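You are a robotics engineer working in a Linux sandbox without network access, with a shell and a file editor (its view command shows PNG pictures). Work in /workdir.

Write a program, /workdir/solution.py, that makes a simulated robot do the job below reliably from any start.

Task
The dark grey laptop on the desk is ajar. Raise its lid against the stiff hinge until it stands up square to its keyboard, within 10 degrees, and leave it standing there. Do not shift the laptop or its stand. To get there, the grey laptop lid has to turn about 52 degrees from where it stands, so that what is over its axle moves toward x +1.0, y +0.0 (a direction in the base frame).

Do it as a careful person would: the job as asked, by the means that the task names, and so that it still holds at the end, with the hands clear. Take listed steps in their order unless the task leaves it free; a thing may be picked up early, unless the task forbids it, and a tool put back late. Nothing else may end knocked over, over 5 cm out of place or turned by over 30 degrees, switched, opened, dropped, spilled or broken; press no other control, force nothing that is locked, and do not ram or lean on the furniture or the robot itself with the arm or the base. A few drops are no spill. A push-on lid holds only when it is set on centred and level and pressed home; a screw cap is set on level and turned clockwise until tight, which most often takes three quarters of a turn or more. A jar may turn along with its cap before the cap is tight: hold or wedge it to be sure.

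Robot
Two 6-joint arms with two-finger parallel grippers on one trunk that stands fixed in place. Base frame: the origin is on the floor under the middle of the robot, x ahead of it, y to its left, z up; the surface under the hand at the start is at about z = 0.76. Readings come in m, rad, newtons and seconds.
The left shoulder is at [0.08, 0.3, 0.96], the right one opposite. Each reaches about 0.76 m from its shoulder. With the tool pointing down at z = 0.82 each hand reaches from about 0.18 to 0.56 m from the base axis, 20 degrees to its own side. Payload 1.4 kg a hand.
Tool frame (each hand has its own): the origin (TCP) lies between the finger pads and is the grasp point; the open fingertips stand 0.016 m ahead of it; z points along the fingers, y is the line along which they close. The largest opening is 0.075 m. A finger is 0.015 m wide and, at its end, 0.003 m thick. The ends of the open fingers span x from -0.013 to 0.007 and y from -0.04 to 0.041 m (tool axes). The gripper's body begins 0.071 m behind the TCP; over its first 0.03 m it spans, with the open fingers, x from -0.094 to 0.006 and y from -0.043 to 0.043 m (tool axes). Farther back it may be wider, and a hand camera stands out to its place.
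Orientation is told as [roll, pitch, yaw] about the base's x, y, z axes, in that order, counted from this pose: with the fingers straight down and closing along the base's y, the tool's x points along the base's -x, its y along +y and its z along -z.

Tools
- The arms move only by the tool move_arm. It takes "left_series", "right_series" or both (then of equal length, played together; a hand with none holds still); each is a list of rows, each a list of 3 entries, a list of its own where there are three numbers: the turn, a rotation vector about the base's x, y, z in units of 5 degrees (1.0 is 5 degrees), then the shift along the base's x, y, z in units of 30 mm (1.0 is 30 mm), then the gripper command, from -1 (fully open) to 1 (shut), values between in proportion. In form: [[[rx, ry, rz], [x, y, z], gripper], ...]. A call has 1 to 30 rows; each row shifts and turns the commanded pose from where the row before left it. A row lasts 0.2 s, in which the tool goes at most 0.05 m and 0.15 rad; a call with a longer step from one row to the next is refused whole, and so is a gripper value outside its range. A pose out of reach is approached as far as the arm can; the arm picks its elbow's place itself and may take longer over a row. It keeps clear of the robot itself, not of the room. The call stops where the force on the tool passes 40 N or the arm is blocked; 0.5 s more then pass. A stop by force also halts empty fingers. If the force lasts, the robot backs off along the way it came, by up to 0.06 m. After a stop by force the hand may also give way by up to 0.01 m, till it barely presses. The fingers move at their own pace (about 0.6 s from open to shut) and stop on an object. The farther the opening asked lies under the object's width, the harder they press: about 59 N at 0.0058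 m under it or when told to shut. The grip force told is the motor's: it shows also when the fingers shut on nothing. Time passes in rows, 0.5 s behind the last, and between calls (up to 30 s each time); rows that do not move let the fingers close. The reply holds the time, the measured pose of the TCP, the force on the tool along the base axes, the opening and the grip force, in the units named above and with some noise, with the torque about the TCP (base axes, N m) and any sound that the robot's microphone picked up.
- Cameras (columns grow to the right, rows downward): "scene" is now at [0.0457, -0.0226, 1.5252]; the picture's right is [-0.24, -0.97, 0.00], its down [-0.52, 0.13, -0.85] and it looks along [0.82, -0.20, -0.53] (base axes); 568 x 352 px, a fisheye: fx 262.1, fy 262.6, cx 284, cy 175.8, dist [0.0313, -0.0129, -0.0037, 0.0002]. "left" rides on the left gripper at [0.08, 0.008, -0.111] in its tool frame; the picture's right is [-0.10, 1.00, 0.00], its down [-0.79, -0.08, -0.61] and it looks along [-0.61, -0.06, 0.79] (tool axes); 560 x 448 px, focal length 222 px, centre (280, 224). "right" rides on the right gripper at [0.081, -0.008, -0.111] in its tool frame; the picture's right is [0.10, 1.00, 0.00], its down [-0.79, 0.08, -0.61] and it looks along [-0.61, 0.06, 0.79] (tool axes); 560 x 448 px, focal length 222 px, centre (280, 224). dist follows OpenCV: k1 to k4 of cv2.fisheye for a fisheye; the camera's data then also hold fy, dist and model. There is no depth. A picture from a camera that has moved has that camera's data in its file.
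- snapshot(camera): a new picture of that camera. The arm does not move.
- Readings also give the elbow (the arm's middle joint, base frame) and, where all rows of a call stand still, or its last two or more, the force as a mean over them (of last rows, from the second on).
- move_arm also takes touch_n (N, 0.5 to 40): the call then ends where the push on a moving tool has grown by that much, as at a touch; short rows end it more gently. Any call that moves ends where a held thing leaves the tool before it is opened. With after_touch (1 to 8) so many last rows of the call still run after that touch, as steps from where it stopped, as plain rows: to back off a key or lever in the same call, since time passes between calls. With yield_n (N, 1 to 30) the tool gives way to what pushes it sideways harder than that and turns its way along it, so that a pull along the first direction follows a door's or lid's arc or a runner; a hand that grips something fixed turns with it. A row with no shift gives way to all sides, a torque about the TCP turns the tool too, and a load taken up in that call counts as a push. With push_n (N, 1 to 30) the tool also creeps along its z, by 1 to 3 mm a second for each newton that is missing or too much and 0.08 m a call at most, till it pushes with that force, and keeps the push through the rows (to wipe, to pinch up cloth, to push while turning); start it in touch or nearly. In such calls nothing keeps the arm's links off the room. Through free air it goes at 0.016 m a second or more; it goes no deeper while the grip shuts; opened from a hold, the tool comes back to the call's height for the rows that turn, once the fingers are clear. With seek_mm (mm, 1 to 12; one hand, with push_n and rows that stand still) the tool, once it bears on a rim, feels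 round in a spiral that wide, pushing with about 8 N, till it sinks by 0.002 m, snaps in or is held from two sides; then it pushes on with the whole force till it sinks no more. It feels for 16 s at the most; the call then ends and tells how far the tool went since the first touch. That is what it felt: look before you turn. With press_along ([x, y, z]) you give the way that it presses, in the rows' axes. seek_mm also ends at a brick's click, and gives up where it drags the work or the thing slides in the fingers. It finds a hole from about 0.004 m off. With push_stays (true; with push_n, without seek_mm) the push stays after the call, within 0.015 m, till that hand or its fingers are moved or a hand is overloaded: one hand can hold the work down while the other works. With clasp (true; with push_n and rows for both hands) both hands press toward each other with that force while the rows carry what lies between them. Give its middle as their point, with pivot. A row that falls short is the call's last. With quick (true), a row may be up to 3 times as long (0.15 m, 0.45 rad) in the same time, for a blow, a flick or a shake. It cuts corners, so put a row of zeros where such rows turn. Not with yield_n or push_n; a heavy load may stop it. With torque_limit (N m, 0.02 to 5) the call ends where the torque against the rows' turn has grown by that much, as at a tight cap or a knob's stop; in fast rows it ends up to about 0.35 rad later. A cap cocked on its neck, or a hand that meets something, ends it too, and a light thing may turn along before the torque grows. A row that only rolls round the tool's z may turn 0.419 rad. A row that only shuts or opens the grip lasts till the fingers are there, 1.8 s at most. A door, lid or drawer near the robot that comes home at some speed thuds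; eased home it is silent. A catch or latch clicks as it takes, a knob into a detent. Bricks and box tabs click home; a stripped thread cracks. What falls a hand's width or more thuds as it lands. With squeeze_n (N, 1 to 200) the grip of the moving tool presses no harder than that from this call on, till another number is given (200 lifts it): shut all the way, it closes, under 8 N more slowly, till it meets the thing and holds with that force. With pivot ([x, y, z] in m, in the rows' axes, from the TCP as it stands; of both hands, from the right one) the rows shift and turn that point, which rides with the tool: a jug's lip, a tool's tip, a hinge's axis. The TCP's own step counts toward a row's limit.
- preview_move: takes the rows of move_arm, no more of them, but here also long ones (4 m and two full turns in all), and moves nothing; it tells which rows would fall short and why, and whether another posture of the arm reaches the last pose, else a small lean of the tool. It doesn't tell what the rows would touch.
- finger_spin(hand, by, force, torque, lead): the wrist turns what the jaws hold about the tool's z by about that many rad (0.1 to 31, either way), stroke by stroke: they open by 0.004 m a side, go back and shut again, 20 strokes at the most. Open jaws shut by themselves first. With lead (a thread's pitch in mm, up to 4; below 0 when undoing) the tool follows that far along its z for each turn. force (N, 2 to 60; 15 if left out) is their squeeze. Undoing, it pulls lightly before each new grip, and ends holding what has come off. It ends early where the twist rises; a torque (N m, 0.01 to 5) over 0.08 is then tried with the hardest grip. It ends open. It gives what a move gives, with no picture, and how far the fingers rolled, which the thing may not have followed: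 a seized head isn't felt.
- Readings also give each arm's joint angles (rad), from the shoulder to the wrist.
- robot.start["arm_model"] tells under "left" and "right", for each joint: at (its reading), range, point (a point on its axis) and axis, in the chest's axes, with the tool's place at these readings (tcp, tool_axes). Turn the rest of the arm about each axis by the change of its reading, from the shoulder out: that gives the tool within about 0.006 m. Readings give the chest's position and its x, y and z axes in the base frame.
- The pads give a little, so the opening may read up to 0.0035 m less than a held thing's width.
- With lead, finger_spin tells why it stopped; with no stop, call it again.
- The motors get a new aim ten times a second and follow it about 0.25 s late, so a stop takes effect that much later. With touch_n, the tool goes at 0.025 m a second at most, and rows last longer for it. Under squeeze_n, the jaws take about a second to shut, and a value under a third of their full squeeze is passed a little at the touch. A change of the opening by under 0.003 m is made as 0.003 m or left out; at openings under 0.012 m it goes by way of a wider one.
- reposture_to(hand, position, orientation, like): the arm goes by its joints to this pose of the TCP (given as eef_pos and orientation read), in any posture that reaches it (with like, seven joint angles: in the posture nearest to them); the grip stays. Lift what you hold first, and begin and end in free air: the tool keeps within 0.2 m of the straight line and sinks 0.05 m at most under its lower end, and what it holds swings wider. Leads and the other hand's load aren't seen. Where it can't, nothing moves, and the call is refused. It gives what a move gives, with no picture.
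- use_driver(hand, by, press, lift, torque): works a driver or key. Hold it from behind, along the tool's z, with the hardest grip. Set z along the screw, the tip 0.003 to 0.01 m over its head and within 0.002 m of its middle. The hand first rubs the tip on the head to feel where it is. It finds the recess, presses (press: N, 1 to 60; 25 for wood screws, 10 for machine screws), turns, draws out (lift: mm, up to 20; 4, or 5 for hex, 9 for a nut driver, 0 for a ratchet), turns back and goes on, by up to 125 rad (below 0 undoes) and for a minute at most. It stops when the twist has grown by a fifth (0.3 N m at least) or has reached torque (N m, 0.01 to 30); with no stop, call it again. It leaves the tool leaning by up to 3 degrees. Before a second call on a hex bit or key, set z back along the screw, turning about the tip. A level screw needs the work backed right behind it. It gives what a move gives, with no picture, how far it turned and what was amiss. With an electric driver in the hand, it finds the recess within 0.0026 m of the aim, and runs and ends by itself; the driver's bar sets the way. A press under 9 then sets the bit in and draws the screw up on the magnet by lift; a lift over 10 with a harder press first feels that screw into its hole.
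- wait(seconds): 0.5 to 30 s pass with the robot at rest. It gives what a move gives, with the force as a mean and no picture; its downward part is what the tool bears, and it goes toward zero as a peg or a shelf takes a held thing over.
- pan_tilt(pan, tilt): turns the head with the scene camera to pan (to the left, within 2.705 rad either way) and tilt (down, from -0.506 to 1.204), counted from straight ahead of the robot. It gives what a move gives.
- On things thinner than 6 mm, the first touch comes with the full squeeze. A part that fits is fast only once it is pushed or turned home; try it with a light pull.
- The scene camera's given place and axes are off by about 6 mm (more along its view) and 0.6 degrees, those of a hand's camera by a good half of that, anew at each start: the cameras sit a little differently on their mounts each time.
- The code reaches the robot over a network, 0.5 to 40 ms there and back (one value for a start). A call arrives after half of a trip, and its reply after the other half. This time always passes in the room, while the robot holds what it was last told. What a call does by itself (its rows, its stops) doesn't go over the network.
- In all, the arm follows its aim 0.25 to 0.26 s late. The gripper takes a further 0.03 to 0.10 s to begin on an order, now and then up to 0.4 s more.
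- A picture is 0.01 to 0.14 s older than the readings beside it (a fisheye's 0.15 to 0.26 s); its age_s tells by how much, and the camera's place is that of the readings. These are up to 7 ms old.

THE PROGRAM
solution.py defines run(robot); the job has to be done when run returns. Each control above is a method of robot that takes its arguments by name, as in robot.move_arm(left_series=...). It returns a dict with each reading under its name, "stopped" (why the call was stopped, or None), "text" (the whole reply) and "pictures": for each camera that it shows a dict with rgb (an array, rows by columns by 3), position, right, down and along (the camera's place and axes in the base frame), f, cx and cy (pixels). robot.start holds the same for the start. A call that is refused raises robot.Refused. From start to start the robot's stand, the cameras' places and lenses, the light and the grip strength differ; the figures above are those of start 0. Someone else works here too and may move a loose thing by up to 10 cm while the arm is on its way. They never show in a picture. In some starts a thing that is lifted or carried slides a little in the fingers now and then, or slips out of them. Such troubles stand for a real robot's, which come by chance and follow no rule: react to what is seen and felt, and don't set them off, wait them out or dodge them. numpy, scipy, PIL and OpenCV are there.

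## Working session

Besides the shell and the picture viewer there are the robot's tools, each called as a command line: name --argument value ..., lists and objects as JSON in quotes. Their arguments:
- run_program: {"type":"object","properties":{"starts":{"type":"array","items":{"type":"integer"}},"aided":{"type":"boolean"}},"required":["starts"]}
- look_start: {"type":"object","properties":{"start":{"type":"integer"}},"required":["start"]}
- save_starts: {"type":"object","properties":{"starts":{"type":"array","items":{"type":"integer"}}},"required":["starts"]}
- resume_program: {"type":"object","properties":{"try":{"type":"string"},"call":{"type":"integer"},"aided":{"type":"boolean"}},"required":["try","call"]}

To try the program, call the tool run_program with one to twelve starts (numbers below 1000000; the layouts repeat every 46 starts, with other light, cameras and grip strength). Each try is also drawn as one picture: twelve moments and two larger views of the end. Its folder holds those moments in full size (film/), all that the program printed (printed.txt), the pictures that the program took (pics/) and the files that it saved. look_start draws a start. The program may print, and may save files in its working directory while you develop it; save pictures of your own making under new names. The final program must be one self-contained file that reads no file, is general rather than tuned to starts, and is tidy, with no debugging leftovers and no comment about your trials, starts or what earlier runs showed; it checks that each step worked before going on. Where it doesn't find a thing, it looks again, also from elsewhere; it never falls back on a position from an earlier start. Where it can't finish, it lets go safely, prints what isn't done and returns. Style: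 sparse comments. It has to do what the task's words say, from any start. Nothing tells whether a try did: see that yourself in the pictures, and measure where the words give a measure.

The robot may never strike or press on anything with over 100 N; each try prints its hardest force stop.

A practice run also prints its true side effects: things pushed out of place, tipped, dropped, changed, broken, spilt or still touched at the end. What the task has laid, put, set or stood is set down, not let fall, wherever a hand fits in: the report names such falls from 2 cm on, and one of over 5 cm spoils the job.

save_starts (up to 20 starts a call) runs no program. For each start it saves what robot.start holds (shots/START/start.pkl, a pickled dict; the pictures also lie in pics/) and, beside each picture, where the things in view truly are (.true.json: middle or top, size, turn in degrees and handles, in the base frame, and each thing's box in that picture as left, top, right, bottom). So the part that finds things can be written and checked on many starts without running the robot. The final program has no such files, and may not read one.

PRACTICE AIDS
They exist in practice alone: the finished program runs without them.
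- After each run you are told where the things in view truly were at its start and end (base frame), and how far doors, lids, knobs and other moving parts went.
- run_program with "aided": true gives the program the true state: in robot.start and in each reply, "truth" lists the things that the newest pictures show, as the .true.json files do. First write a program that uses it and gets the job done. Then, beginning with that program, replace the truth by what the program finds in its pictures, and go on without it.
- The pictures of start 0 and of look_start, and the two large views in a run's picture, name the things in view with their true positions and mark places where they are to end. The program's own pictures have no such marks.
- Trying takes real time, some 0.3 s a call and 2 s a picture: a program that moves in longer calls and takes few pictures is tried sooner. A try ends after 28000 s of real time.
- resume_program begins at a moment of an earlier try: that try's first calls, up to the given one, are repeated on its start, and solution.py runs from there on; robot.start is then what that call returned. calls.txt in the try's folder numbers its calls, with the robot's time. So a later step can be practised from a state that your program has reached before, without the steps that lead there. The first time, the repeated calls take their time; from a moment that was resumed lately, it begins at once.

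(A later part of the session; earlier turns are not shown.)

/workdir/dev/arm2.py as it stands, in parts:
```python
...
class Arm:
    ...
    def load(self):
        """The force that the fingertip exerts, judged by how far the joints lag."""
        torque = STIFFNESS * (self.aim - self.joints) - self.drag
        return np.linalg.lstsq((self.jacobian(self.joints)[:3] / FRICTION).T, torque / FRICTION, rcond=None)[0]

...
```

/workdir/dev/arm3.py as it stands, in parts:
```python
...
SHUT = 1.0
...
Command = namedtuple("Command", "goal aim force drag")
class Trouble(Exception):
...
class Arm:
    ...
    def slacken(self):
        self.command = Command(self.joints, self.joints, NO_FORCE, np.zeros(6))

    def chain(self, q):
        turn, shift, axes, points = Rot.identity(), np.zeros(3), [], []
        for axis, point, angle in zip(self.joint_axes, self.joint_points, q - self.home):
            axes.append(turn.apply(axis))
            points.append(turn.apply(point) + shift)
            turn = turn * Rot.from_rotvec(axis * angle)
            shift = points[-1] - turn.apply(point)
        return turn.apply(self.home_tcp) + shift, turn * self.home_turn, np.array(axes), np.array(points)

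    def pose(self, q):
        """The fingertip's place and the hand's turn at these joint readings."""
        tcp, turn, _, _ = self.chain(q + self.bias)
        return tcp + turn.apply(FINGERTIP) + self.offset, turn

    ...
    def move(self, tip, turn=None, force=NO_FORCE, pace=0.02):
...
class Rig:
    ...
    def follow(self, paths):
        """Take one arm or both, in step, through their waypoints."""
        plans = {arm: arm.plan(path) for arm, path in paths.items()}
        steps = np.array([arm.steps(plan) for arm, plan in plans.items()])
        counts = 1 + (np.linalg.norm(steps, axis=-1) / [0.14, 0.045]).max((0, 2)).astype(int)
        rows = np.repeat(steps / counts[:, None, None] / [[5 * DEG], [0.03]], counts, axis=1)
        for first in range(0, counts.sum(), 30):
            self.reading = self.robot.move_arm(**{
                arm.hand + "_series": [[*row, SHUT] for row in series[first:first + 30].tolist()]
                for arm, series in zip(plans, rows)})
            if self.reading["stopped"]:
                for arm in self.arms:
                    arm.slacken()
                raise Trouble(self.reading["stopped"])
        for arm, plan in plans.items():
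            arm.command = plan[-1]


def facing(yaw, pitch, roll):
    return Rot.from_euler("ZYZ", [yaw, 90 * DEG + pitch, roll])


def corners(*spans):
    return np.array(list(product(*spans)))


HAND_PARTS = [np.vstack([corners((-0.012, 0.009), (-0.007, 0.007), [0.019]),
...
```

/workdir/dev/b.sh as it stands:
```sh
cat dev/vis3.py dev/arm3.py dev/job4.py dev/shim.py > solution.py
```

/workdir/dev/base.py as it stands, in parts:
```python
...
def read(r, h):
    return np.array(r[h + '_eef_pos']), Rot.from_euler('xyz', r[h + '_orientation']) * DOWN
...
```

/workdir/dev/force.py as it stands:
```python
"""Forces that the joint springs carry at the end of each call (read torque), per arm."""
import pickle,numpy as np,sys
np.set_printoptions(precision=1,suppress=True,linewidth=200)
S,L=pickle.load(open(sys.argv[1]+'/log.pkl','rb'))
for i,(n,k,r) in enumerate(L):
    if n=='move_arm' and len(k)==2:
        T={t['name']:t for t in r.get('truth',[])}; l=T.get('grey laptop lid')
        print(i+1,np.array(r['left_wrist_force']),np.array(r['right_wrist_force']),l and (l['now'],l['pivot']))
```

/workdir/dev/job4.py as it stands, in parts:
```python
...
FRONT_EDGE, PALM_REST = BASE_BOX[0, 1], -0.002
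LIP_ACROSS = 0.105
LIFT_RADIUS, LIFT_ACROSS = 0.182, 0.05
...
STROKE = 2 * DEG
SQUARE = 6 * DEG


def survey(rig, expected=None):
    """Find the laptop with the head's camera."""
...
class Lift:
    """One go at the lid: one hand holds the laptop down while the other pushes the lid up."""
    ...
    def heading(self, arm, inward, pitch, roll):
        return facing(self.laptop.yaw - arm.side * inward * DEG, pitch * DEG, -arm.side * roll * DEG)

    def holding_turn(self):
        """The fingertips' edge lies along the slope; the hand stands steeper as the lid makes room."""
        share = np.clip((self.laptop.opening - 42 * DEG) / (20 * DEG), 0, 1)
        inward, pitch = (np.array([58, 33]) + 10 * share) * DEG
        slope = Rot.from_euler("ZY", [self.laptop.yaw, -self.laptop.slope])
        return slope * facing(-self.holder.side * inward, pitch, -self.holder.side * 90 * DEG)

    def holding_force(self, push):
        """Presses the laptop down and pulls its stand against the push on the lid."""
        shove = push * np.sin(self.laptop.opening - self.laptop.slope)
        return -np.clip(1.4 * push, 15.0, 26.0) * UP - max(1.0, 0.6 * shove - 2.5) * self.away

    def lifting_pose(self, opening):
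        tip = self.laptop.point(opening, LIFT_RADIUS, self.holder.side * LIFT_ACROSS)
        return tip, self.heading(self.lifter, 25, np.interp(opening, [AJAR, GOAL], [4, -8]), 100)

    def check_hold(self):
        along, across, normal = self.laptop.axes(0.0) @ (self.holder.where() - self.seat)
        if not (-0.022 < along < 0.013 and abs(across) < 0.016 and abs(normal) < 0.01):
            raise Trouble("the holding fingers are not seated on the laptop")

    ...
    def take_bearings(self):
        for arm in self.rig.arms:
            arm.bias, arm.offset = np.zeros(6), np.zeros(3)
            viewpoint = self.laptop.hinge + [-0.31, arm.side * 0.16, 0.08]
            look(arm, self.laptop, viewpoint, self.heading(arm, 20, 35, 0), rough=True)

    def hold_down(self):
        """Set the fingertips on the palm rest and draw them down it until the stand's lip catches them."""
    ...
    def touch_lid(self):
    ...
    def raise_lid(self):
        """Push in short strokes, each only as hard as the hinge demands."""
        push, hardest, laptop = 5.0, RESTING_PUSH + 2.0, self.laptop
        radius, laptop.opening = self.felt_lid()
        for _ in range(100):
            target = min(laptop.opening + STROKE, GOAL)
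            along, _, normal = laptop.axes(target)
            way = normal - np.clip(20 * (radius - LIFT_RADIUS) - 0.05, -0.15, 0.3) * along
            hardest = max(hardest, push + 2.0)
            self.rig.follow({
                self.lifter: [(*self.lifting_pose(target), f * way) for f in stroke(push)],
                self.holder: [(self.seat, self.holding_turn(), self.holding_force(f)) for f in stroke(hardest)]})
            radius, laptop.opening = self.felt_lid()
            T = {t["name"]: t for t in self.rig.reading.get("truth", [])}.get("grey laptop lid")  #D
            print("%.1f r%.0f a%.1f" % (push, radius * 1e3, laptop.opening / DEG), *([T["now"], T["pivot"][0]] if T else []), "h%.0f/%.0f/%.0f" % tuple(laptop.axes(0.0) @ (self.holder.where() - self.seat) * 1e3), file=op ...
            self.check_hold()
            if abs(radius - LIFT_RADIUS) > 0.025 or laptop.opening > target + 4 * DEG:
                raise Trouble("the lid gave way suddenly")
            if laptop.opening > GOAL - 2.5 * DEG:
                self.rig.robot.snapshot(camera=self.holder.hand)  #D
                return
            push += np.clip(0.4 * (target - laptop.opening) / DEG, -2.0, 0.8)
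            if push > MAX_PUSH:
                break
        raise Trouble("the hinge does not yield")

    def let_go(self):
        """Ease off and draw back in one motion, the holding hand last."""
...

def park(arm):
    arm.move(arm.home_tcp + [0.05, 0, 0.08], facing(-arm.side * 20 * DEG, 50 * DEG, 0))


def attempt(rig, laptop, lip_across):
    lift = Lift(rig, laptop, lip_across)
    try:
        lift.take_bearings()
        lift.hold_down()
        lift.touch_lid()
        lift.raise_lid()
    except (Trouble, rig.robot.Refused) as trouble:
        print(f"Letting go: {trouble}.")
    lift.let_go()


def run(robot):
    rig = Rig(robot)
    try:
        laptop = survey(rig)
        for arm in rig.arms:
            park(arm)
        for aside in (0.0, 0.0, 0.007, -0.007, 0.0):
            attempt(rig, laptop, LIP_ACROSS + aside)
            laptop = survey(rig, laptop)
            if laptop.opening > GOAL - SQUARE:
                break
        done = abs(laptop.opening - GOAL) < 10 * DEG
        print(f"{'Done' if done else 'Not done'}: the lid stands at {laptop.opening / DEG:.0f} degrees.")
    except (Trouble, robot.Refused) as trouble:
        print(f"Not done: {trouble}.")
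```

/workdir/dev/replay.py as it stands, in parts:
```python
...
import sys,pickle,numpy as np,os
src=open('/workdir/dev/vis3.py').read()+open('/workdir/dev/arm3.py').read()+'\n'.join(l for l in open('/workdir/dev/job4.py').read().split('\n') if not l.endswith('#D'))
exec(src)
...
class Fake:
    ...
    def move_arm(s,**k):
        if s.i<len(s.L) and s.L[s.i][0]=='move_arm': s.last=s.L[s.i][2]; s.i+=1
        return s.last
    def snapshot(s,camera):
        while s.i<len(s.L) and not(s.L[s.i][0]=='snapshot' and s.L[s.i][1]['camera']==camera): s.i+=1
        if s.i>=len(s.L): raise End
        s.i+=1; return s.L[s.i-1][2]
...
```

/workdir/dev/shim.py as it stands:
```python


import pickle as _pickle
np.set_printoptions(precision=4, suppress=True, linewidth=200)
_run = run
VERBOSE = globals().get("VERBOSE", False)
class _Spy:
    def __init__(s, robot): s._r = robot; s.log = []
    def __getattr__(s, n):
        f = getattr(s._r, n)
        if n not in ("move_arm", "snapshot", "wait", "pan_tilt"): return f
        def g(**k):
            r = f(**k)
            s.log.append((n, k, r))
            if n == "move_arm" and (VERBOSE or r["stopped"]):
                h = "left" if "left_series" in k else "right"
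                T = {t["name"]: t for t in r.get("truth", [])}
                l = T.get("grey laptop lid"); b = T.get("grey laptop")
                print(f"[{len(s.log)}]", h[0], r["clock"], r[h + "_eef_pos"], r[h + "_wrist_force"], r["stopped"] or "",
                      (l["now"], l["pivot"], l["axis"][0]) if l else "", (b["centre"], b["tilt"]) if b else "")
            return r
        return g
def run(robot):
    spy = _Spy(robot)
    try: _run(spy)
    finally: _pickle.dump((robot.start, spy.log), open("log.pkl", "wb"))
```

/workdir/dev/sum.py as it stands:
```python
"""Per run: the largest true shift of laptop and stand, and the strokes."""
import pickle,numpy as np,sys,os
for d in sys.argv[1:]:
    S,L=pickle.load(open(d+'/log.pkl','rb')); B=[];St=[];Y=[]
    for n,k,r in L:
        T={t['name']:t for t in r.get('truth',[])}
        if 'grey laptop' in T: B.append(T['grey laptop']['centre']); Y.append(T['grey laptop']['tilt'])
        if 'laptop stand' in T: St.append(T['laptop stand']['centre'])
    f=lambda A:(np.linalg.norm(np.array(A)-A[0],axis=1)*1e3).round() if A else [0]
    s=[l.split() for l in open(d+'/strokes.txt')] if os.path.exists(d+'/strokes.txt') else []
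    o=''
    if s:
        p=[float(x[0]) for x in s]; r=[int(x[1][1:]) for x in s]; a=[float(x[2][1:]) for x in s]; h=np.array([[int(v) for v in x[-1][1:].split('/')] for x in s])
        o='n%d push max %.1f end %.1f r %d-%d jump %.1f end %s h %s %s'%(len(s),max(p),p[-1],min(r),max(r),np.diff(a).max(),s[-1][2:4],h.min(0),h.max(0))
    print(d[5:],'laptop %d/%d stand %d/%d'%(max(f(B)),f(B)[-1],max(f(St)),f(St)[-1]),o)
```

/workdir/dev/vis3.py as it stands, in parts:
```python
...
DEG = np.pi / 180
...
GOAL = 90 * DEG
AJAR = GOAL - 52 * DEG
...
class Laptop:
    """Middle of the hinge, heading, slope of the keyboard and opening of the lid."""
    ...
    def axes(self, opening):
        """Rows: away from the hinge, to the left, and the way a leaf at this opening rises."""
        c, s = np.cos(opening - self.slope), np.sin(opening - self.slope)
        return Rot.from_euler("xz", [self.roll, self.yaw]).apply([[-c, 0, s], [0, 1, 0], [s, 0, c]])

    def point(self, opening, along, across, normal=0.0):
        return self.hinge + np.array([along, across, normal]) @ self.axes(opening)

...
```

run_program --starts '[6,13,15,2]' --aided true

```text
start 6: the program ran to its end; ended at 102 s after 61 calls; force stops 0; side effects: none; picture: runs/031_start6/film.png
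truly, at the start (base frame, m): grey laptop lid middle [0.718, 0.044, 0.898], turned to 38.0 degrees (shut 0.0, open 100.0); mouse pad middle [0.578, -0.278, 0.762], turned -98.0 degrees; computer mouse middle [0.615, -0.317, 0.781], turned -100.0 degrees; fineliner pen middle [0.671, 0.398, 0.841], turned -145.0 degrees; fineliner pen middle [0.685, 0.386, 0.85], turned -109.0 degrees; fineliner pen middle [0.703, 0.387, 0.841], turned -73.0 degrees; fineliner pen middle [0.686, 0.443, 0.85], turned 107.0 degrees; pen cup middle [0.695, 0.414, 0.807], turned -90.0 degrees; fineliner pen middle [0.725, 0.414, 0.847], turned -1.0 degrees; notepad middle [0.782, 0.29, 0.763], turned -96.0 degrees; grey laptop middle [0.738, 0.043, 0.827], turned -92.0 degrees; laptop stand middle [0.728, 0.044, 0.809], turned -92.0 degrees; laptop charging plug middle [0.831, 0.188, 0.882], turned -92.0 degrees
truly, at the end (base frame, m): grey laptop lid middle [0.786, 0.042, 0.964], turned to 97.1 degrees (shut 0.0, open 100.0); mouse pad middle [0.578, -0.278, 0.762], turned -98.0 degrees; computer mouse middle [0.615, -0.317, 0.781], turned -100.0 degrees; fineliner pen middle [0.666, 0.414, 0.844], turned 179.0 degrees; fineliner pen middle [0.671, 0.398, 0.841], turned -145.0 degrees; fineliner pen middle [0.685, 0.386, 0.85], turned -109.0 degrees; fineliner pen middle [0.671, 0.432, 0.847], turned 143.0 degrees; fineliner pen middle [0.703, 0.387, 0.841], turned -73.0 degrees; fineliner pen middle [0.686, 0.443, 0.85], turned 107.0 degrees; fineliner pen middle [0.719, 0.396, 0.85], turned -37.0 degrees; fineliner pen middle [0.704, 0.441, 0.841], turned 71.0 degrees; fineliner pen middle [0.725, 0.414, 0.847], turned -1.0 degrees; fineliner pen middle [0.719, 0.431, 0.844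], turned 35.0 degrees; pen cup middle [0.695, 0.414, 0.807], turned -90.0 degrees; notepad middle [0.782, 0.29, 0.763], turned -96.0 degrees; grey laptop power key middle [0.791, -0.111, 0.859], slid to -0.0 (shut 0.0, open 0.002)
truly, parts that move: grey laptop lid turns from 0 (shut) to 100 (open) degrees: 38 at the start, 37.7 to 97.1 on the way, 97.1 at the end; grey laptop power key slides from 0 (shut) to 2 (open) mm: -0 at the start, -0 to -0 on the way, -0 at the end
scene [0.812 0.031 0.859] [-2.3 22.5 37.8  0.1] 0.89
look l 0.85 miss [ 0.  0. -1.] [-5.3 -1.1  0.5] [-14.  -9.  15.]
look r 0.78 miss [-1. -2. -3.] [ 3.4 -0.3 -2. ] [ -7. -16. -17.]
look r 0.95 miss [-0. -0. -1.] [ 3.  -0.3 -1.7] [ 3. -3. -2.]
hold [-13.  -2.   1.] [-2.  1.  2.] [-0.  2.  0.] [ 1.  1. -2.] 
look l 0.76 miss [-0.  0. -1.] [-4.9 -0.9  0.3] [ 0.  0. -1.]
touch 182 37.0
scene [0.812 0.031 0.857] [-2.3 22.3 96.1  0.1] 0.92
Done: the lid stands at 96 degrees.

start 13: the program ran to its end; ended at 101 s after 60 calls; force stops 0; side effects: none; picture: runs/031_start13/film.png
truly, at the start (base frame, m): grey laptop lid middle [0.718, -0.056, 0.898], turned to 38.0 degrees (shut 0.0, open 100.0); mouse pad middle [0.578, -0.378, 0.762], turned -98.0 degrees; fineliner pen middle [0.666, 0.314, 0.844], turned 179.0 degrees; fineliner pen middle [0.671, 0.298, 0.841], turned -145.0 degrees; fineliner pen middle [0.671, 0.332, 0.847], turned 143.0 degrees; fineliner pen middle [0.685, 0.286, 0.85], turned -109.0 degrees; fineliner pen middle [0.703, 0.287, 0.841], turned -73.0 degrees; pen cup middle [0.695, 0.314, 0.807], turned -90.0 degrees; fineliner pen middle [0.704, 0.341, 0.841], turned 71.0 degrees; fineliner pen middle [0.719, 0.296, 0.85], turned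 -37.0 degrees; fineliner pen middle [0.719, 0.331, 0.844], turned 35.0 degrees; fineliner pen middle [0.725, 0.314, 0.847], turned -1.0 degrees; headset middle [0.731, 0.53, 0.781], turned -80.0 degrees; notepad middle [0.782, 0.19, 0.763], turned -96.0 degrees; grey laptop middle [0.738, -0.057, 0.827], turned -92.0 degrees; round speaker middle [0.805, 0.385, 0.78], turned -90.0 degrees
truly, at the end (base frame, m): grey laptop lid middle [0.776, -0.058, 0.961], turned to 91.0 degrees (shut 0.0, open 100.0); fineliner pen middle [0.666, 0.314, 0.844], turned 179.0 degrees; fineliner pen middle [0.671, 0.332, 0.847], turned 143.0 degrees; fineliner pen middle [0.671, 0.298, 0.841], turned -145.0 degrees; mouse pad middle [0.578, -0.378, 0.762], turned -98.0 degrees; fineliner pen middle [0.685, 0.286, 0.85], turned -109.0 degrees; fineliner pen middle [0.686, 0.343, 0.85], turned 107.0 degrees; computer mouse middle [0.615, -0.417, 0.781], turned -100.0 degrees; fineliner pen middle [0.703, 0.287, 0.841], turned -73.0 degrees; fineliner pen middle [0.704, 0.341, 0.841], turned 71.0 degrees; fineliner pen middle [0.719, 0.296, 0.85], turned -37.0 degrees; fineliner pen middle [0.719, 0.331, 0.844], turned 35.0 degrees; fineliner pen middle [0.725, 0.314, 0.847], turned -1.0 degrees; pen cup middle [0.695, 0.314, 0.807], turned -90.0 degrees; headset middle [0.731, 0.53, 0.781], turned -80.0 degrees; grey laptop middle [0.738, -0.057, 0.827], turned -92.0 degrees
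truly, parts that move: grey laptop lid turns from 0 (shut) to 100 (open) degrees: 38 at the start, 37.7 to 91 on the way, 91 at the end
scene [ 0.817 -0.062  0.849] [-2.  22.6 38.2  0.3] 0.89
look l 0.83 miss [-1.  1. -3.] [-0.9 -0.2 -2.5] [ -2.  -1. -12.]
look r 0.77 miss [1. 1. 0.] [-2.6 -2.  -1.8] [-6. -8. -7.]
look l 0.9 miss [1. 2. 1.] [-0.9  0.4 -2.3] [ 1.  3. -2.]
hold [-16.   2.   4.] [-1. -1.  5.] [-0. -0.  3.] [1. 2. 1.] 
look r 0.84 miss [-2. -1. -1.] [-2.2 -1.8 -2.5] [ 2. -1. -1.]
touch 182 37.5
scene [ 0.818 -0.063  0.844] [-2.  22.4 90.9  0.2] 0.88
Done: the lid stands at 91 degrees.

start 15: the program ran to its end; ended at 118 s after 65 calls; force stops 0; side effects: none; picture: runs/031_start15/film.png
truly, at the start (base frame, m): grey laptop lid middle [0.718, 0.044, 0.898], turned to 38.0 degrees (shut 0.0, open 100.0); mouse pad middle [0.578, -0.278, 0.762], turned -98.0 degrees; computer mouse middle [0.615, -0.317, 0.781], turned -100.0 degrees; fineliner pen middle [0.671, 0.432, 0.847], turned 143.0 degrees; fineliner pen middle [0.686, 0.443, 0.85], turned 107.0 degrees; pen cup middle [0.695, 0.414, 0.807], turned -90.0 degrees; notepad middle [0.782, 0.29, 0.763], turned -96.0 degrees; grey laptop middle [0.738, 0.043, 0.827], turned -92.0 degrees; grey laptop power key middle [0.792, -0.111, 0.86], slid to -0.0 (shut 0.0, open 0.002); laptop stand middle [0.728, 0.044, 0.809], turned -92.0 degrees
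truly, at the end (base frame, m): grey laptop lid middle [0.778, 0.042, 0.96], turned to 90.8 degrees (shut 0.0, open 100.0); mouse pad middle [0.578, -0.278, 0.762], turned -98.0 degrees; computer mouse middle [0.615, -0.317, 0.781], turned -100.0 degrees; fineliner pen middle [0.666, 0.414, 0.844], turned 179.0 degrees; fineliner pen middle [0.671, 0.398, 0.841], turned -145.0 degrees; fineliner pen middle [0.685, 0.386, 0.85], turned -109.0 degrees; fineliner pen middle [0.671, 0.432, 0.847], turned 143.0 degrees; fineliner pen middle [0.686, 0.443, 0.85], turned 107.0 degrees; fineliner pen middle [0.703, 0.387, 0.841], turned -73.0 degrees; fineliner pen middle [0.719, 0.396, 0.85], turned -37.0 degrees; fineliner pen middle [0.704, 0.441, 0.841], turned 71.0 degrees; fineliner pen middle [0.725, 0.414, 0.847], turned -1.0 degrees; pen cup middle [0.695, 0.414, 0.807], turned -90.0 degrees; fineliner pen middle [0.719, 0.431, 0.844], turned 35.0 degrees; notepad middle [0.782, 0.29, 0.763], turned -96.0 degrees; grey laptop power key middle [0.792, -0.111, 0.859], slid to -0.0 (shut 0.0, open 0.002)
truly, parts that move: grey laptop lid turns from 0 (shut) to 100 (open) degrees: 38 at the start, 37.7 to 90.8 on the way, 90.8 at the end; grey laptop power key slides from 0 (shut) to 2 (open) mm: -0 at the start, -0 to -0 on the way, -0 at the end
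scene [0.817 0.03  0.867] [-2.1 22.5 37.9 -0.1] 0.93
look l 0.84 miss [-1. -0.  0.] [-2.7  0.1  1.7] [ -5. -10.  13.]
look r 0.8 miss [-2. -0. -3.] [-4.2 -0.5  2.5] [-10.  -8.  19.]
look r 0.96 miss [-3. -1.  1.] [-4.3 -0.   2.6] [ 2. -0. -3.]
hold [-14.   1.   4.] [-2.  1.  3.] [-2.  1.  4.] [-1. -1.  3.] 
look l 0.79 miss [-2.  1. -1.] [-2.4  0.2  1.7] [ 0. -0. -2.]
touch 182 36.8
scene [0.819 0.03  0.866] [-2.2 22.3 89.5 -0.1] 0.87
Done: the lid stands at 89 degrees.

start 2: the program ran to its end; ended at 114 s after 65 calls; force stops 0; side effects: none; picture: runs/031_start2/film.png
truly, at the start (base frame, m): grey laptop lid middle [0.718, -0.006, 0.898], turned to 38.0 degrees (shut 0.0, open 100.0); mouse pad middle [0.578, -0.328, 0.762], turned -98.0 degrees; computer mouse middle [0.615, -0.367, 0.781], turned -100.0 degrees; fineliner pen middle [0.666, 0.364, 0.844], turned 179.0 degrees; fineliner pen middle [0.671, 0.348, 0.841], turned -145.0 degrees; fineliner pen middle [0.671, 0.382, 0.847], turned 143.0 degrees; fineliner pen middle [0.685, 0.336, 0.85], turned -109.0 degrees; fineliner pen middle [0.686, 0.393, 0.85], turned 107.0 degrees; fineliner pen middle [0.703, 0.337, 0.841], turned -73.0 degrees; pen cup middle [0.695, 0.364, 0.807], turned -90.0 degrees; fineliner pen middle [0.704, 0.391, 0.841], turned 71.0 degrees; fineliner pen middle [0.719, 0.346, 0.85], turned -37.0 degrees; fineliner pen middle [0.719, 0.381, 0.844], turned 35.0 degrees; fineliner pen middle [0.725, 0.364, 0.847], turned -1.0 degrees; notepad middle [0.782, 0.24, 0.763], turned -96.0 degrees; headset middle [0.731, 0.58, 0.781], turned -80.0 degrees
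truly, at the end (base frame, m): grey laptop lid middle [0.776, -0.008, 0.961], turned to 90.9 degrees (shut 0.0, open 100.0); mouse pad middle [0.578, -0.328, 0.762], turned -98.0 degrees; computer mouse middle [0.615, -0.367, 0.781], turned -100.0 degrees; fineliner pen middle [0.666, 0.364, 0.844], turned 179.0 degrees; fineliner pen middle [0.671, 0.348, 0.841], turned -145.0 degrees; fineliner pen middle [0.685, 0.336, 0.85], turned -109.0 degrees; fineliner pen middle [0.671, 0.382, 0.847], turned 143.0 degrees; fineliner pen middle [0.686, 0.393, 0.85], turned 107.0 degrees; fineliner pen middle [0.703, 0.337, 0.841], turned -73.0 degrees; fineliner pen middle [0.719, 0.346, 0.85], turned -37.0 degrees; fineliner pen middle [0.704, 0.391, 0.841], turned 71.0 degrees; fineliner pen middle [0.725, 0.364, 0.847], turned -1.0 degrees; fineliner pen middle [0.719, 0.381, 0.844], turned 35.0 degrees; pen cup middle [0.695, 0.364, 0.807], turned -90.0 degrees; notepad middle [0.782, 0.24, 0.763], turned -96.0 degrees; grey laptop middle [0.738, -0.007, 0.827], turned -92.0 degrees
truly, parts that move: grey laptop lid turns from 0 (shut) to 100 (open) degrees: 38 at the start, 37.7 to 90.9 on the way, 90.9 at the end
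scene [ 0.813 -0.007  0.864] [-2.3 22.6 37.7  0.4] 0.89
look l 0.81 miss [ 0. -0.  0.] [ 0.5 -3.1  0.4] [-7. 10. -6.]
look r 0.8 miss [ 1. -0.  1.] [ 0.2  0.2 -1. ] [-6.  1. -7.]
look l 0.92 miss [ 0. -1.  1.] [ 0.7 -3.   0.4] [ 1.  3. -3.]
hold [-14.   2.   1.] [-0.  1.  1.] [ 0. -0.  0.] [ 3. -1. -1.] 
look r 0.9 miss [-2. -1. -0.] [ 0.8  0.3 -1.4] [ 2. -1. -0.]
touch 182 37.2
scene [ 0.814 -0.007  0.86 ] [-2.1 22.4 89.7  0.5] 0.85
Done: the lid stands at 90 degrees.
```

```bash
cd /workdir && python3 dev/sum.py runs/031_start*; tail -14 runs/031_start6/strokes.txt; cat > dev/seat.py <<'E'
import sys,pickle,cv2,numpy as np
cols=[]
for d in sys.argv[1:]:
    S,L=pickle.load(open(d+'/log.pkl','rb')); P=[(k['camera'],r['pictures'][k['camera']]['rgb']) for n,k,r in L if n=='snapshot' and k['camera']!='scene']
    Q=[p for c,p in P if c==P[-1][0]][-2:]
    cols.append(np.vstack([cv2.resize((255*(p[150:240,225:315,::-1]/255)**.6).astype(np.uint8),(210,210),interpolation=cv2.INTER_CUBIC) for p in Q]))
cv2.imwrite('/tmp/m.png',np.hstack(cols))
E
python3 dev/seat.py runs/031_start*; python3 dev/force.py runs/031_start6 | tail -3
```

```text
031_start13 laptop 0/0 stand 0/0 n27 push max 10.1 end 6.3 r 179-186 jump 3.4 end ['a88.7', '90.9'] h [-1 -1  1] [4 2 3]
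031_start15 laptop 2/1 stand 1/1 n32 push max 15.4 end 9.7 r 180-187 jump 3.8 end ['a89.2', '90.8'] h [-3 -2  3] [3 1 7]
031_start2 laptop 1/0 stand 2/2 n32 push max 15.0 end 10.0 r 180-187 jump 4.8 end ['a88.4', '90.9'] h [ 1 -1 -2] [7 1 0]
031_start6 laptop 1/0 stand 0/0 n28 push max 12.1 end 6.1 r 179-197 jump 4.1 end ['a91.1', '97.1'] h [ 0 -2 -2] [4 2 0]
12.1 r180 a48.3 49.9 0.81 h2/1/-2
12.0 r179 a50.2 52.0 0.81 h2/1/-1
12.0 r179 a52.2 54.1 0.81 h0/-2/-2
12.0 r179 a54.5 56.4 0.81 h-0/2/0
11.9 r180 a57.3 59.2 0.81 h1/1/-1
11.6 r181 a60.4 62.3 0.81 h2/0/-2
11.2 r182 a63.7 65.8 0.81 h3/2/-1
10.6 r185 a67.7 69.9 0.81 h4/0/-2
9.8 r186 a71.7 74.1 0.81 h1/1/-1
9.0 r188 a75.3 78.1 0.81 h2/1/-1
8.4 r189 a79.2 82.4 0.81 h3/1/-2
7.7 r192 a83.1 86.9 0.81 h3/0/-2
6.9 r194 a87.2 91.8 0.81 h3/1/-2
6.1 r197 a91.1 97.1 0.81 h4/1/-2
51 [-15.9   3.6   0.5] [ 2.7  0.6 14.1] (91.8, [0.81, 0.041, 0.87])
52 [-15.3   5.1  -0.8] [ 4.7  0.3 15.4] (97.1, [0.81, 0.041, 0.87])
54 [ 7.5 -1.5 -1.4] [ 4.7  0.5 -4.8] (97.1, [0.81, 0.041, 0.87])
```

View /tmp/m.png

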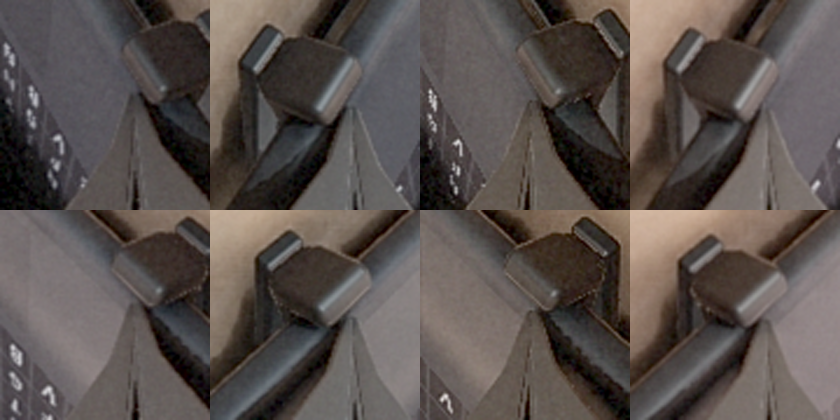

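```bash
cd /workdir && cat > solution.py <<'E'
def run(robot):
    robot.snapshot(camera="left"); robot.snapshot(camera="right"); robot.snapshot(camera="scene")
E
python3 - <<'E'
import pickle,numpy as np
S,L=pickle.load(open('/workdir/runs/031_start6/log.pkl','rb'))
for i in list(range(24,52,4))+[49,50,51]:
    n,k,r=L[i]; T={t['name']:t for t in r.get('truth',[])}; l=T.get('grey laptop lid')
    print(i+1,r['left_eef_pos'],r['left_joint angles'],r['left_ft_torque'],l['now'])
E
```

```text
25 [0.6507, 0.0021, 0.8898] [0.384, 1.033, 0.0, 1.571, -0.89, 1.499, 1.751] [-0.18, -0.07, 0.15] 37.8
29 [0.6515, 0.0028, 0.8933] [0.382, 1.03, 0.0, 1.571, -0.892, 1.501, 1.761] [-0.14, 0.22, -0.1] 38.2
33 [0.6533, 0.0031, 0.8982] [0.382, 1.023, 0.0, 1.566, -0.892, 1.506, 1.751] [0.11, 0.34, -0.05] 39.5
37 [0.6607, 0.0031, 0.9172] [0.379, 1.007, 0.0, 1.534, -0.873, 1.51, 1.742] [0.14, 0.29, -0.03] 46.1
41 [0.6721, 0.0032, 0.9382] [0.372, 1.002, 0.0, 1.473, -0.836, 1.504, 1.749] [0.18, 0.29, -0.06] 54.1
45 [0.6905, 0.0027, 0.9676] [0.361, 1.007, 0.0, 1.356, -0.754, 1.501, 1.749] [0.12, 0.26, 0.03] 65.8
49 [0.7252, 0.0013, 1.001] [0.34, 1.11, 0.0, 1.072, -0.641, 1.473, 1.749] [0.01, -0.09, -0.11] 82.4
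50 [0.7354, 0.0013, 1.0083] [0.335, 1.159, 0.0, 0.963, -0.604, 1.464, 1.751] [0.04, -0.01, -0.03] 86.9
51 [0.7467, 0.001, 1.0152] [0.328, 1.223, 0.0, 0.827, -0.552, 1.461, 1.756] [0.04, -0.06, -0.13] 91.8
52 [0.7584, 0.0005, 1.0223] [0.323, 1.312, 0.0, 0.639, -0.475, 1.456, 1.756] [0.02, -0.1, -0.07] 97.1
```

resume_program --try "031_start6" --call 52

```text
start 6: the program ran to its end; ended at 87 s after 3 calls; force stops 0; side effects: grey laptop stand is still touched; grey laptop is still touched; grey laptop lid is still touched; picture: runs/032_start6/film.png
truly, at the start (base frame, m): grey laptop lid middle [0.718, 0.044, 0.898], turned to 38.0 degrees (shut 0.0, open 100.0); mouse pad middle [0.578, -0.278, 0.762], turned -98.0 degrees; computer mouse middle [0.615, -0.317, 0.781], turned -100.0 degrees; fineliner pen middle [0.671, 0.398, 0.841], turned -145.0 degrees; fineliner pen middle [0.685, 0.386, 0.85], turned -109.0 degrees; fineliner pen middle [0.703, 0.387, 0.841], turned -73.0 degrees; fineliner pen middle [0.686, 0.443, 0.85], turned 107.0 degrees; pen cup middle [0.695, 0.414, 0.807], turned -90.0 degrees; fineliner pen middle [0.725, 0.414, 0.847], turned -1.0 degrees; notepad middle [0.782, 0.29, 0.763], turned -96.0 degrees; grey laptop middle [0.738, 0.043, 0.827], turned -92.0 degrees; laptop stand middle [0.728, 0.044, 0.809], turned -92.0 degrees; laptop charging plug middle [0.831, 0.188, 0.882], turned -92.0 degrees
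truly, at the end (base frame, m): grey laptop lid middle [0.786, 0.042, 0.964], turned to 97.1 degrees (shut 0.0, open 100.0); laptop stand middle [0.728, 0.044, 0.809], turned -92.0 degrees; grey laptop middle [0.738, 0.043, 0.827], turned -92.0 degrees; grey laptop power key middle [0.791, -0.111, 0.859], slid to -0.0 (shut 0.0, open 0.002); mouse pad middle [0.578, -0.278, 0.762], turned -98.0 degrees; computer mouse middle [0.615, -0.317, 0.781], turned -100.0 degrees; network cable middle [0.839, -0.309, 0.771]; notepad middle [0.782, 0.29, 0.763], turned -96.0 degrees; white chair middle [0.453, -0.112, 0.4], turned -98.0 degrees; fineliner pen middle [0.685, 0.386, 0.85], turned -109.0 degrees; fineliner pen middle [0.703, 0.387, 0.841], turned -73.0 degrees; fineliner pen middle [0.719, 0.396, 0.85], turned -37.0 degrees; fineliner pen middle [0.671, 0.398, 0.841], turned -145.0 degrees
truly, parts that move: grey laptop lid turns from 0 (shut) to 100 (open) degrees: 38 at the start, 37.7 to 97.1 on the way, 97.1 at the end; grey laptop power key slides from 0 (shut) to 2 (open) mm: -0 at the start, -0 to -0 on the way, -0 at the end
```

```bash
cd /workdir && python3 - <<'E'
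import cv2,glob,numpy as np
g=lambda c:(255*(cv2.imread(sorted(glob.glob(f'runs/032*/pics/*{c}.png'))[-1])/255)**.55).astype(np.uint8)
cv2.imwrite('/tmp/m.png',np.hstack([cv2.resize(g('left')[90:380,135:425],(448,448)),g('right')[:,200:],cv2.resize(g('scene')[110:230,200:320],(448,448),interpolation=cv2.INTER_CUBIC)]))
E
```

```text
(no output)
```

View /tmp/m.png

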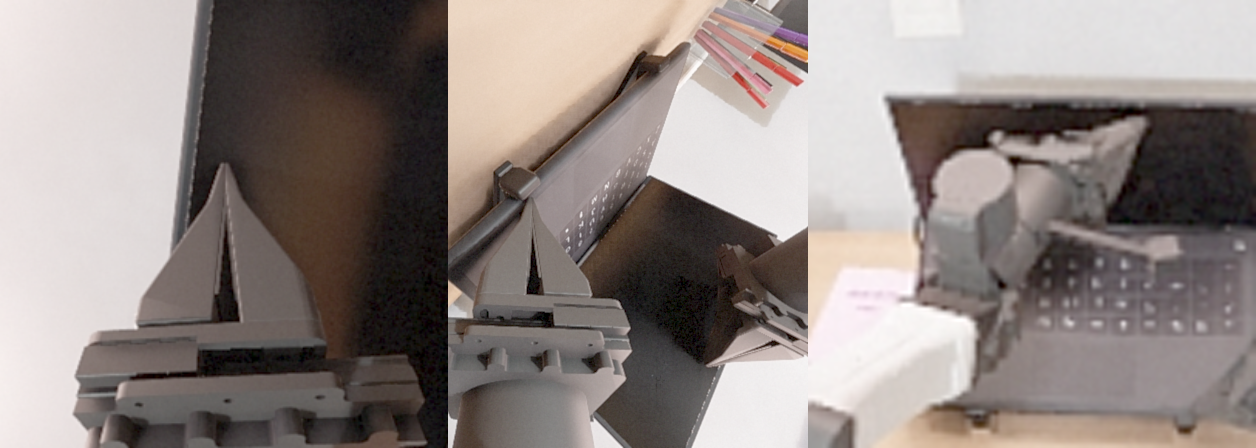

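```bash
cd /workdir && cat > dev/drift.py <<'E'
import sys,types,glob
src=open('/workdir/dev/replay.py').read().split("args=sys.argv")[0]; exec(src)
for d in sys.argv[1:]:
    S,L=pickle.load(open(d+'/log.pkl','rb')); rig=Rig(types.SimpleNamespace(start=S)); Q=[];A=[];H=[]
    for n,k,r in L:
        if n=='move_arm' and len(k)==2:
            l={t['name']:t for t in r['truth']}.get('grey laptop lid')
            if l is None: continue
            rig.reading=r; arm=max(rig.arms,key=lambda a:r[a.hand+'_eef_pos'][2]); Q.append(arm.joints); A.append((l['now']-23)*DEG); H.append(l['pivot'])
    Q,A,H=(np.array(x)[5:-1] for x in(Q,A,H))
    def res(p,w=1):
        arm.bias=np.r_[0,p[:3],0,0]; P=np.array([arm.pose(q)[0] for q in Q])-H
        e=np.c_[P[:,0]-.031*P[:,1]+p[3]*np.cos(A),P[:,2]-p[3]*np.sin(A)]*1e3
        return np.r_[(e-p[4:6]).ravel(),p[:3]/DEG/3,p[4:6]/3] if w else e
    e=res(np.r_[0,0,0,.18],0); R=least_squares(res,np.r_[0,0,0,.18,0,0])
    print(d[5:],arm.hand[0],'raw',*[e[i].round() for i in(0,len(e)//2,-6,-3,-1)],'fit',(R.x[:3]/DEG).round(1),R.x[3].round(3),R.x[4:].round(),'rms %.1f'%R.fun[:-5].std())
E
python3 dev/drift.py runs/031_start* runs/027_start1[1-4] runs/026_start10
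```

```text
031_start13 r raw [21. -9.] [ 21. -11.] [ 16. -10.] [ 16. -11.] [ 16. -11.] fit [ 0.2  2.5 -5.9] 0.17 [6. 0.] rms 0.9
031_start15 l raw [ 18. -14.] [ 18. -13.] [ 15. -11.] [ 15. -13.] [ 14. -10.] fit [ 0.1  2.5 -6.4] 0.176 [ 6. -2.] rms 0.9
031_start2 r raw [5. 7.] [5. 9.] [-1. 10.] [-2.  7.] [-2.  7.] fit [ 0.   2.4 -0.9] 0.174 [-7. -3.] rms 1.0
031_start6 l raw [ 31. -26.] [ 32. -26.] [ 26. -25.] [ 20. -22.] [ 14. -19.] fit [ -1.6   8.8 -15.2] 0.17 [-2. -3.] rms 0.8
027_start11 l raw [ 4. 13.] [ 2. 12.] [-1. 10.] [-3.  7.] [-4.  6.] fit [-1.   0.3  5.7] 0.171 [-5. -0.] rms 0.6
027_start12 l raw [ 4. 10.] [2. 7.] [-0.  3.] [-1.  3.] [-3.  2.] fit [ 0.  -1.4  5.3] 0.168 [-2.  1.] rms 0.6
027_start13 r raw [ 26. -11.] [ 25. -12.] [ 18. -12.] [ 17. -12.] [ 17. -12.] fit [ 0.8  3.8 -8.7] 0.168 [ 3. -3.] rms 1.2
027_start14 r raw [ 8. 10.] [4. 7.] [-1.  7.] [-3.  5.] [-4.  4.] fit [ 1.7  0.9 -1.6] 0.165 [-9. -4.] rms 0.9
026_start10 r raw [11.  4.] [9. 3.] [4. 2.] [2. 2.] [1. 2.] fit [ 1.6  1.1 -3.1] 0.169 [-4. -4.] rms 0.8
```

```bash
cd /workdir && python3 - <<'E'
p='/workdir/dev/arm3.py'; s=open(p).read()
s=s.replace('''    def chain(self, q):''','''    def anchor(self):
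        """In free air: if a stop has upset the commanded pose, take it from where the arm has got to."""
        goal, aim, force, drag = self.command
        if np.abs(self.joints - goal).max() > 0.02:
            self.command = Command(self.joints, aim + self.joints - goal, force, drag)

    def chain(self, q):''')
open(p,'w').write(s)
p='/workdir/dev/job4.py'; s=open(p).read()
s=s.replace("LIP_ACROSS = 0.105","LIP_ACROSS = 0.104")
s=s.replace("SQUARE = 6 * DEG\n","# The lid runs a little ahead of the middle of the fingertips that push it.\nLAST_STROKE = GOAL - 2.5 * DEG\nSQUARE = 8 * DEG\n")
s=s.replace("min(laptop.opening + STROKE, GOAL)","min(laptop.opening + STROKE, LAST_STROKE)")
s=s.replace("laptop.opening > target + 4 * DEG","laptop.opening > target + 6 * DEG")
s=s.replace("if laptop.opening > GOAL - 2.5 * DEG:","if laptop.opening > LAST_STROKE - 1.5 * DEG:")
a=s.index("def park(")
s=s[:a]+'''def park(arm):
    arm.move(arm.home_tcp + [0.05, 0, 0.08], facing(-arm.side * 20 * DEG, 50 * DEG, 0))
    print("park %.3f" % np.abs(arm.joints - arm.command.goal).max(), end=" ")  #D
    arm.anchor()


def attempt(rig, laptop, lip_across):
    lift = Lift(rig, laptop, lip_across)
    try:
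        lift.take_bearings()
        lift.hold_down()
        lift.touch_lid()
        lift.raise_lid()
    except Trouble as trouble:
        print(f"Letting go: {trouble}.")
    for _ in range(3):
        try:
            return lift.let_go()
        except Trouble as trouble:
            print(f"Held up while letting go: {trouble}.")
    raise Trouble("the hands are eased off but not clear")


def run(robot):
    rig = Rig(robot)
    try:
        laptop = survey(rig)
        for arm in rig.arms:
            park(arm)
        for aside in (0.0, 0.0, 0.005, -0.005):
            attempt(rig, laptop, LIP_ACROSS + aside)
            laptop = survey(rig, laptop)
            if laptop.opening > GOAL - SQUARE:
                break
        done = abs(laptop.opening - GOAL) < SQUARE
        print(f"{'Done' if done else 'Not done'}: the lid stands at {laptop.opening / DEG:.0f} degrees.")
    except Trouble as trouble:
        print(f"Not done, the lid is not known to stand square: {trouble}.")
'''
open(p,'w').write(s)
p='/workdir/dev/arm3.py'; s=open(p).read()
a=s.index("        for first in range(0, counts.sum(), 30):"); b=s.index("def facing(")
s=s[:a]+'''        for first in range(0, counts.sum(), 30):
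            stopped = self.send({arm.hand + "_series": [[*row, SHUT] for row in series[first:first + 30].tolist()]
                                 for arm, series in zip(plans, rows)})
            if stopped:
                for arm in self.arms:
                    arm.slacken()
                raise Trouble(stopped)
        for arm, plan in plans.items():
            arm.command = plan[-1]

    def send(self, series):
        """Play the rows; returns why they did not run to their end, if so."""
        try:
            self.reading = self.robot.move_arm(**series)
        except self.robot.Refused as refusal:
            raise Trouble(f"a move was refused ({refusal})") from refusal
        return self.reading["stopped"]


'''+s[b:]
open(p,'w').write(s)
E
sh dev/b.sh; cat > dev/lim.py <<'E'
import sys,types,glob
src=open('/workdir/dev/replay.py').read().split("args=sys.argv")[0]; exec(src)
S=pickle.load(open('shots/0/start.pkl','rb')); rig=Rig(types.SimpleNamespace(start=S)); print(rig.arms[0].limits.T)
for y in(.041,-.009,-.059):
  for o in(38,55):
    lap=Laptop(.811,y,.87,-1.8*DEG,23*DEG,o*DEG); l=Lift(rig,lap,.104)
    for F in(18,26):
        a=l.lifter; a.slacken(); c=a.plan([(*l.lifting_pose(lap.opening),F*lap.axes(lap.opening)[2])])[-1]; h=l.holder.plan([(l.seat,l.holding_turn(),l.holding_force(F))])[-1]
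        print(y,o,F,c.aim.round(2),h.aim.round(2))
E
python3 dev/lim.py
```

```text
[[-2.583 -1.536  0.035 -1.536  0.035 -2.059]
 [ 3.019  2.059  3.054  1.536  3.107  2.059]]
0.041 38 18 [ 0.39  0.78  1.65 -1.51  1.55  1.83] [ 0.19  1.3   1.65 -0.18  1.1   0.88]
0.041 38 26 [ 0.38  0.72  1.6  -1.72  1.58  1.86] [ 0.19  1.31  1.65 -0.15  1.09  0.88]
0.041 55 18 [ 0.35  0.77  1.54 -1.37  1.6   1.82] [0.21 1.28 1.53 0.13 1.12 0.73]
0.041 55 26 [ 0.34  0.71  1.49 -1.55  1.66  1.86] [0.22 1.29 1.55 0.18 1.09 0.72]
-0.009 38 18 [ 0.48  0.83  1.54 -1.46  1.72  1.84] [ 0.09  1.32  1.57 -0.14  0.98  0.79]
-0.009 38 26 [ 0.47  0.76  1.49 -1.67  1.75  1.88] [ 0.09  1.33  1.58 -0.12  0.98  0.79]
-0.009 55 18 [ 0.44  0.81  1.43 -1.33  1.76  1.82] [0.11 1.3  1.44 0.19 1.03 0.61]
-0.009 55 26 [ 0.42  0.75  1.38 -1.51  1.82  1.86] [0.11 1.31 1.46 0.24 1.01 0.61]
-0.059 38 18 [ 0.39  0.78  1.67 -1.53  1.63  1.83] [ 0.19  1.35  1.53 -0.12  1.05  0.85]
-0.059 38 26 [ 0.38  0.71  1.62 -1.74  1.65  1.87] [ 0.19  1.36  1.54 -0.1   1.05  0.84]
-0.059 55 18 [ 0.35  0.76  1.56 -1.39  1.67  1.82] [0.21 1.33 1.41 0.2  1.08 0.68]
-0.059 55 26 [ 0.34  0.7   1.51 -1.57  1.72  1.86] [0.21 1.35 1.42 0.25 1.05 0.68]
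```

```bash
cd /workdir && python3 - <<'E'
p='/workdir/dev/job4.py'; s=open(p).read()
a=s.index("    def lifting_pose("); b=s.index("    def check_hold(")
s=s[:a]+'''    def lifting_pose(self, opening, push=0.0):
        """For a hard push the hand points further down, which keeps the wrist's aim within its range."""
        pitch = np.interp(opening, [AJAR, GOAL], [4, -8]) + 1.4 * max(push - 17.0, 0.0)
        return (self.laptop.point(opening, LIFT_RADIUS, self.holder.side * LIFT_ACROSS),
                self.heading(self.lifter, 25, pitch, 100))

'''+s[b:]
s=s.replace("self.lifting_pose(target)","self.lifting_pose(target, push)")
open(p,'w').write(s)
E
python3 dev/lim.py >/dev/null && sh dev/b.sh
```

```text
(no output)
```

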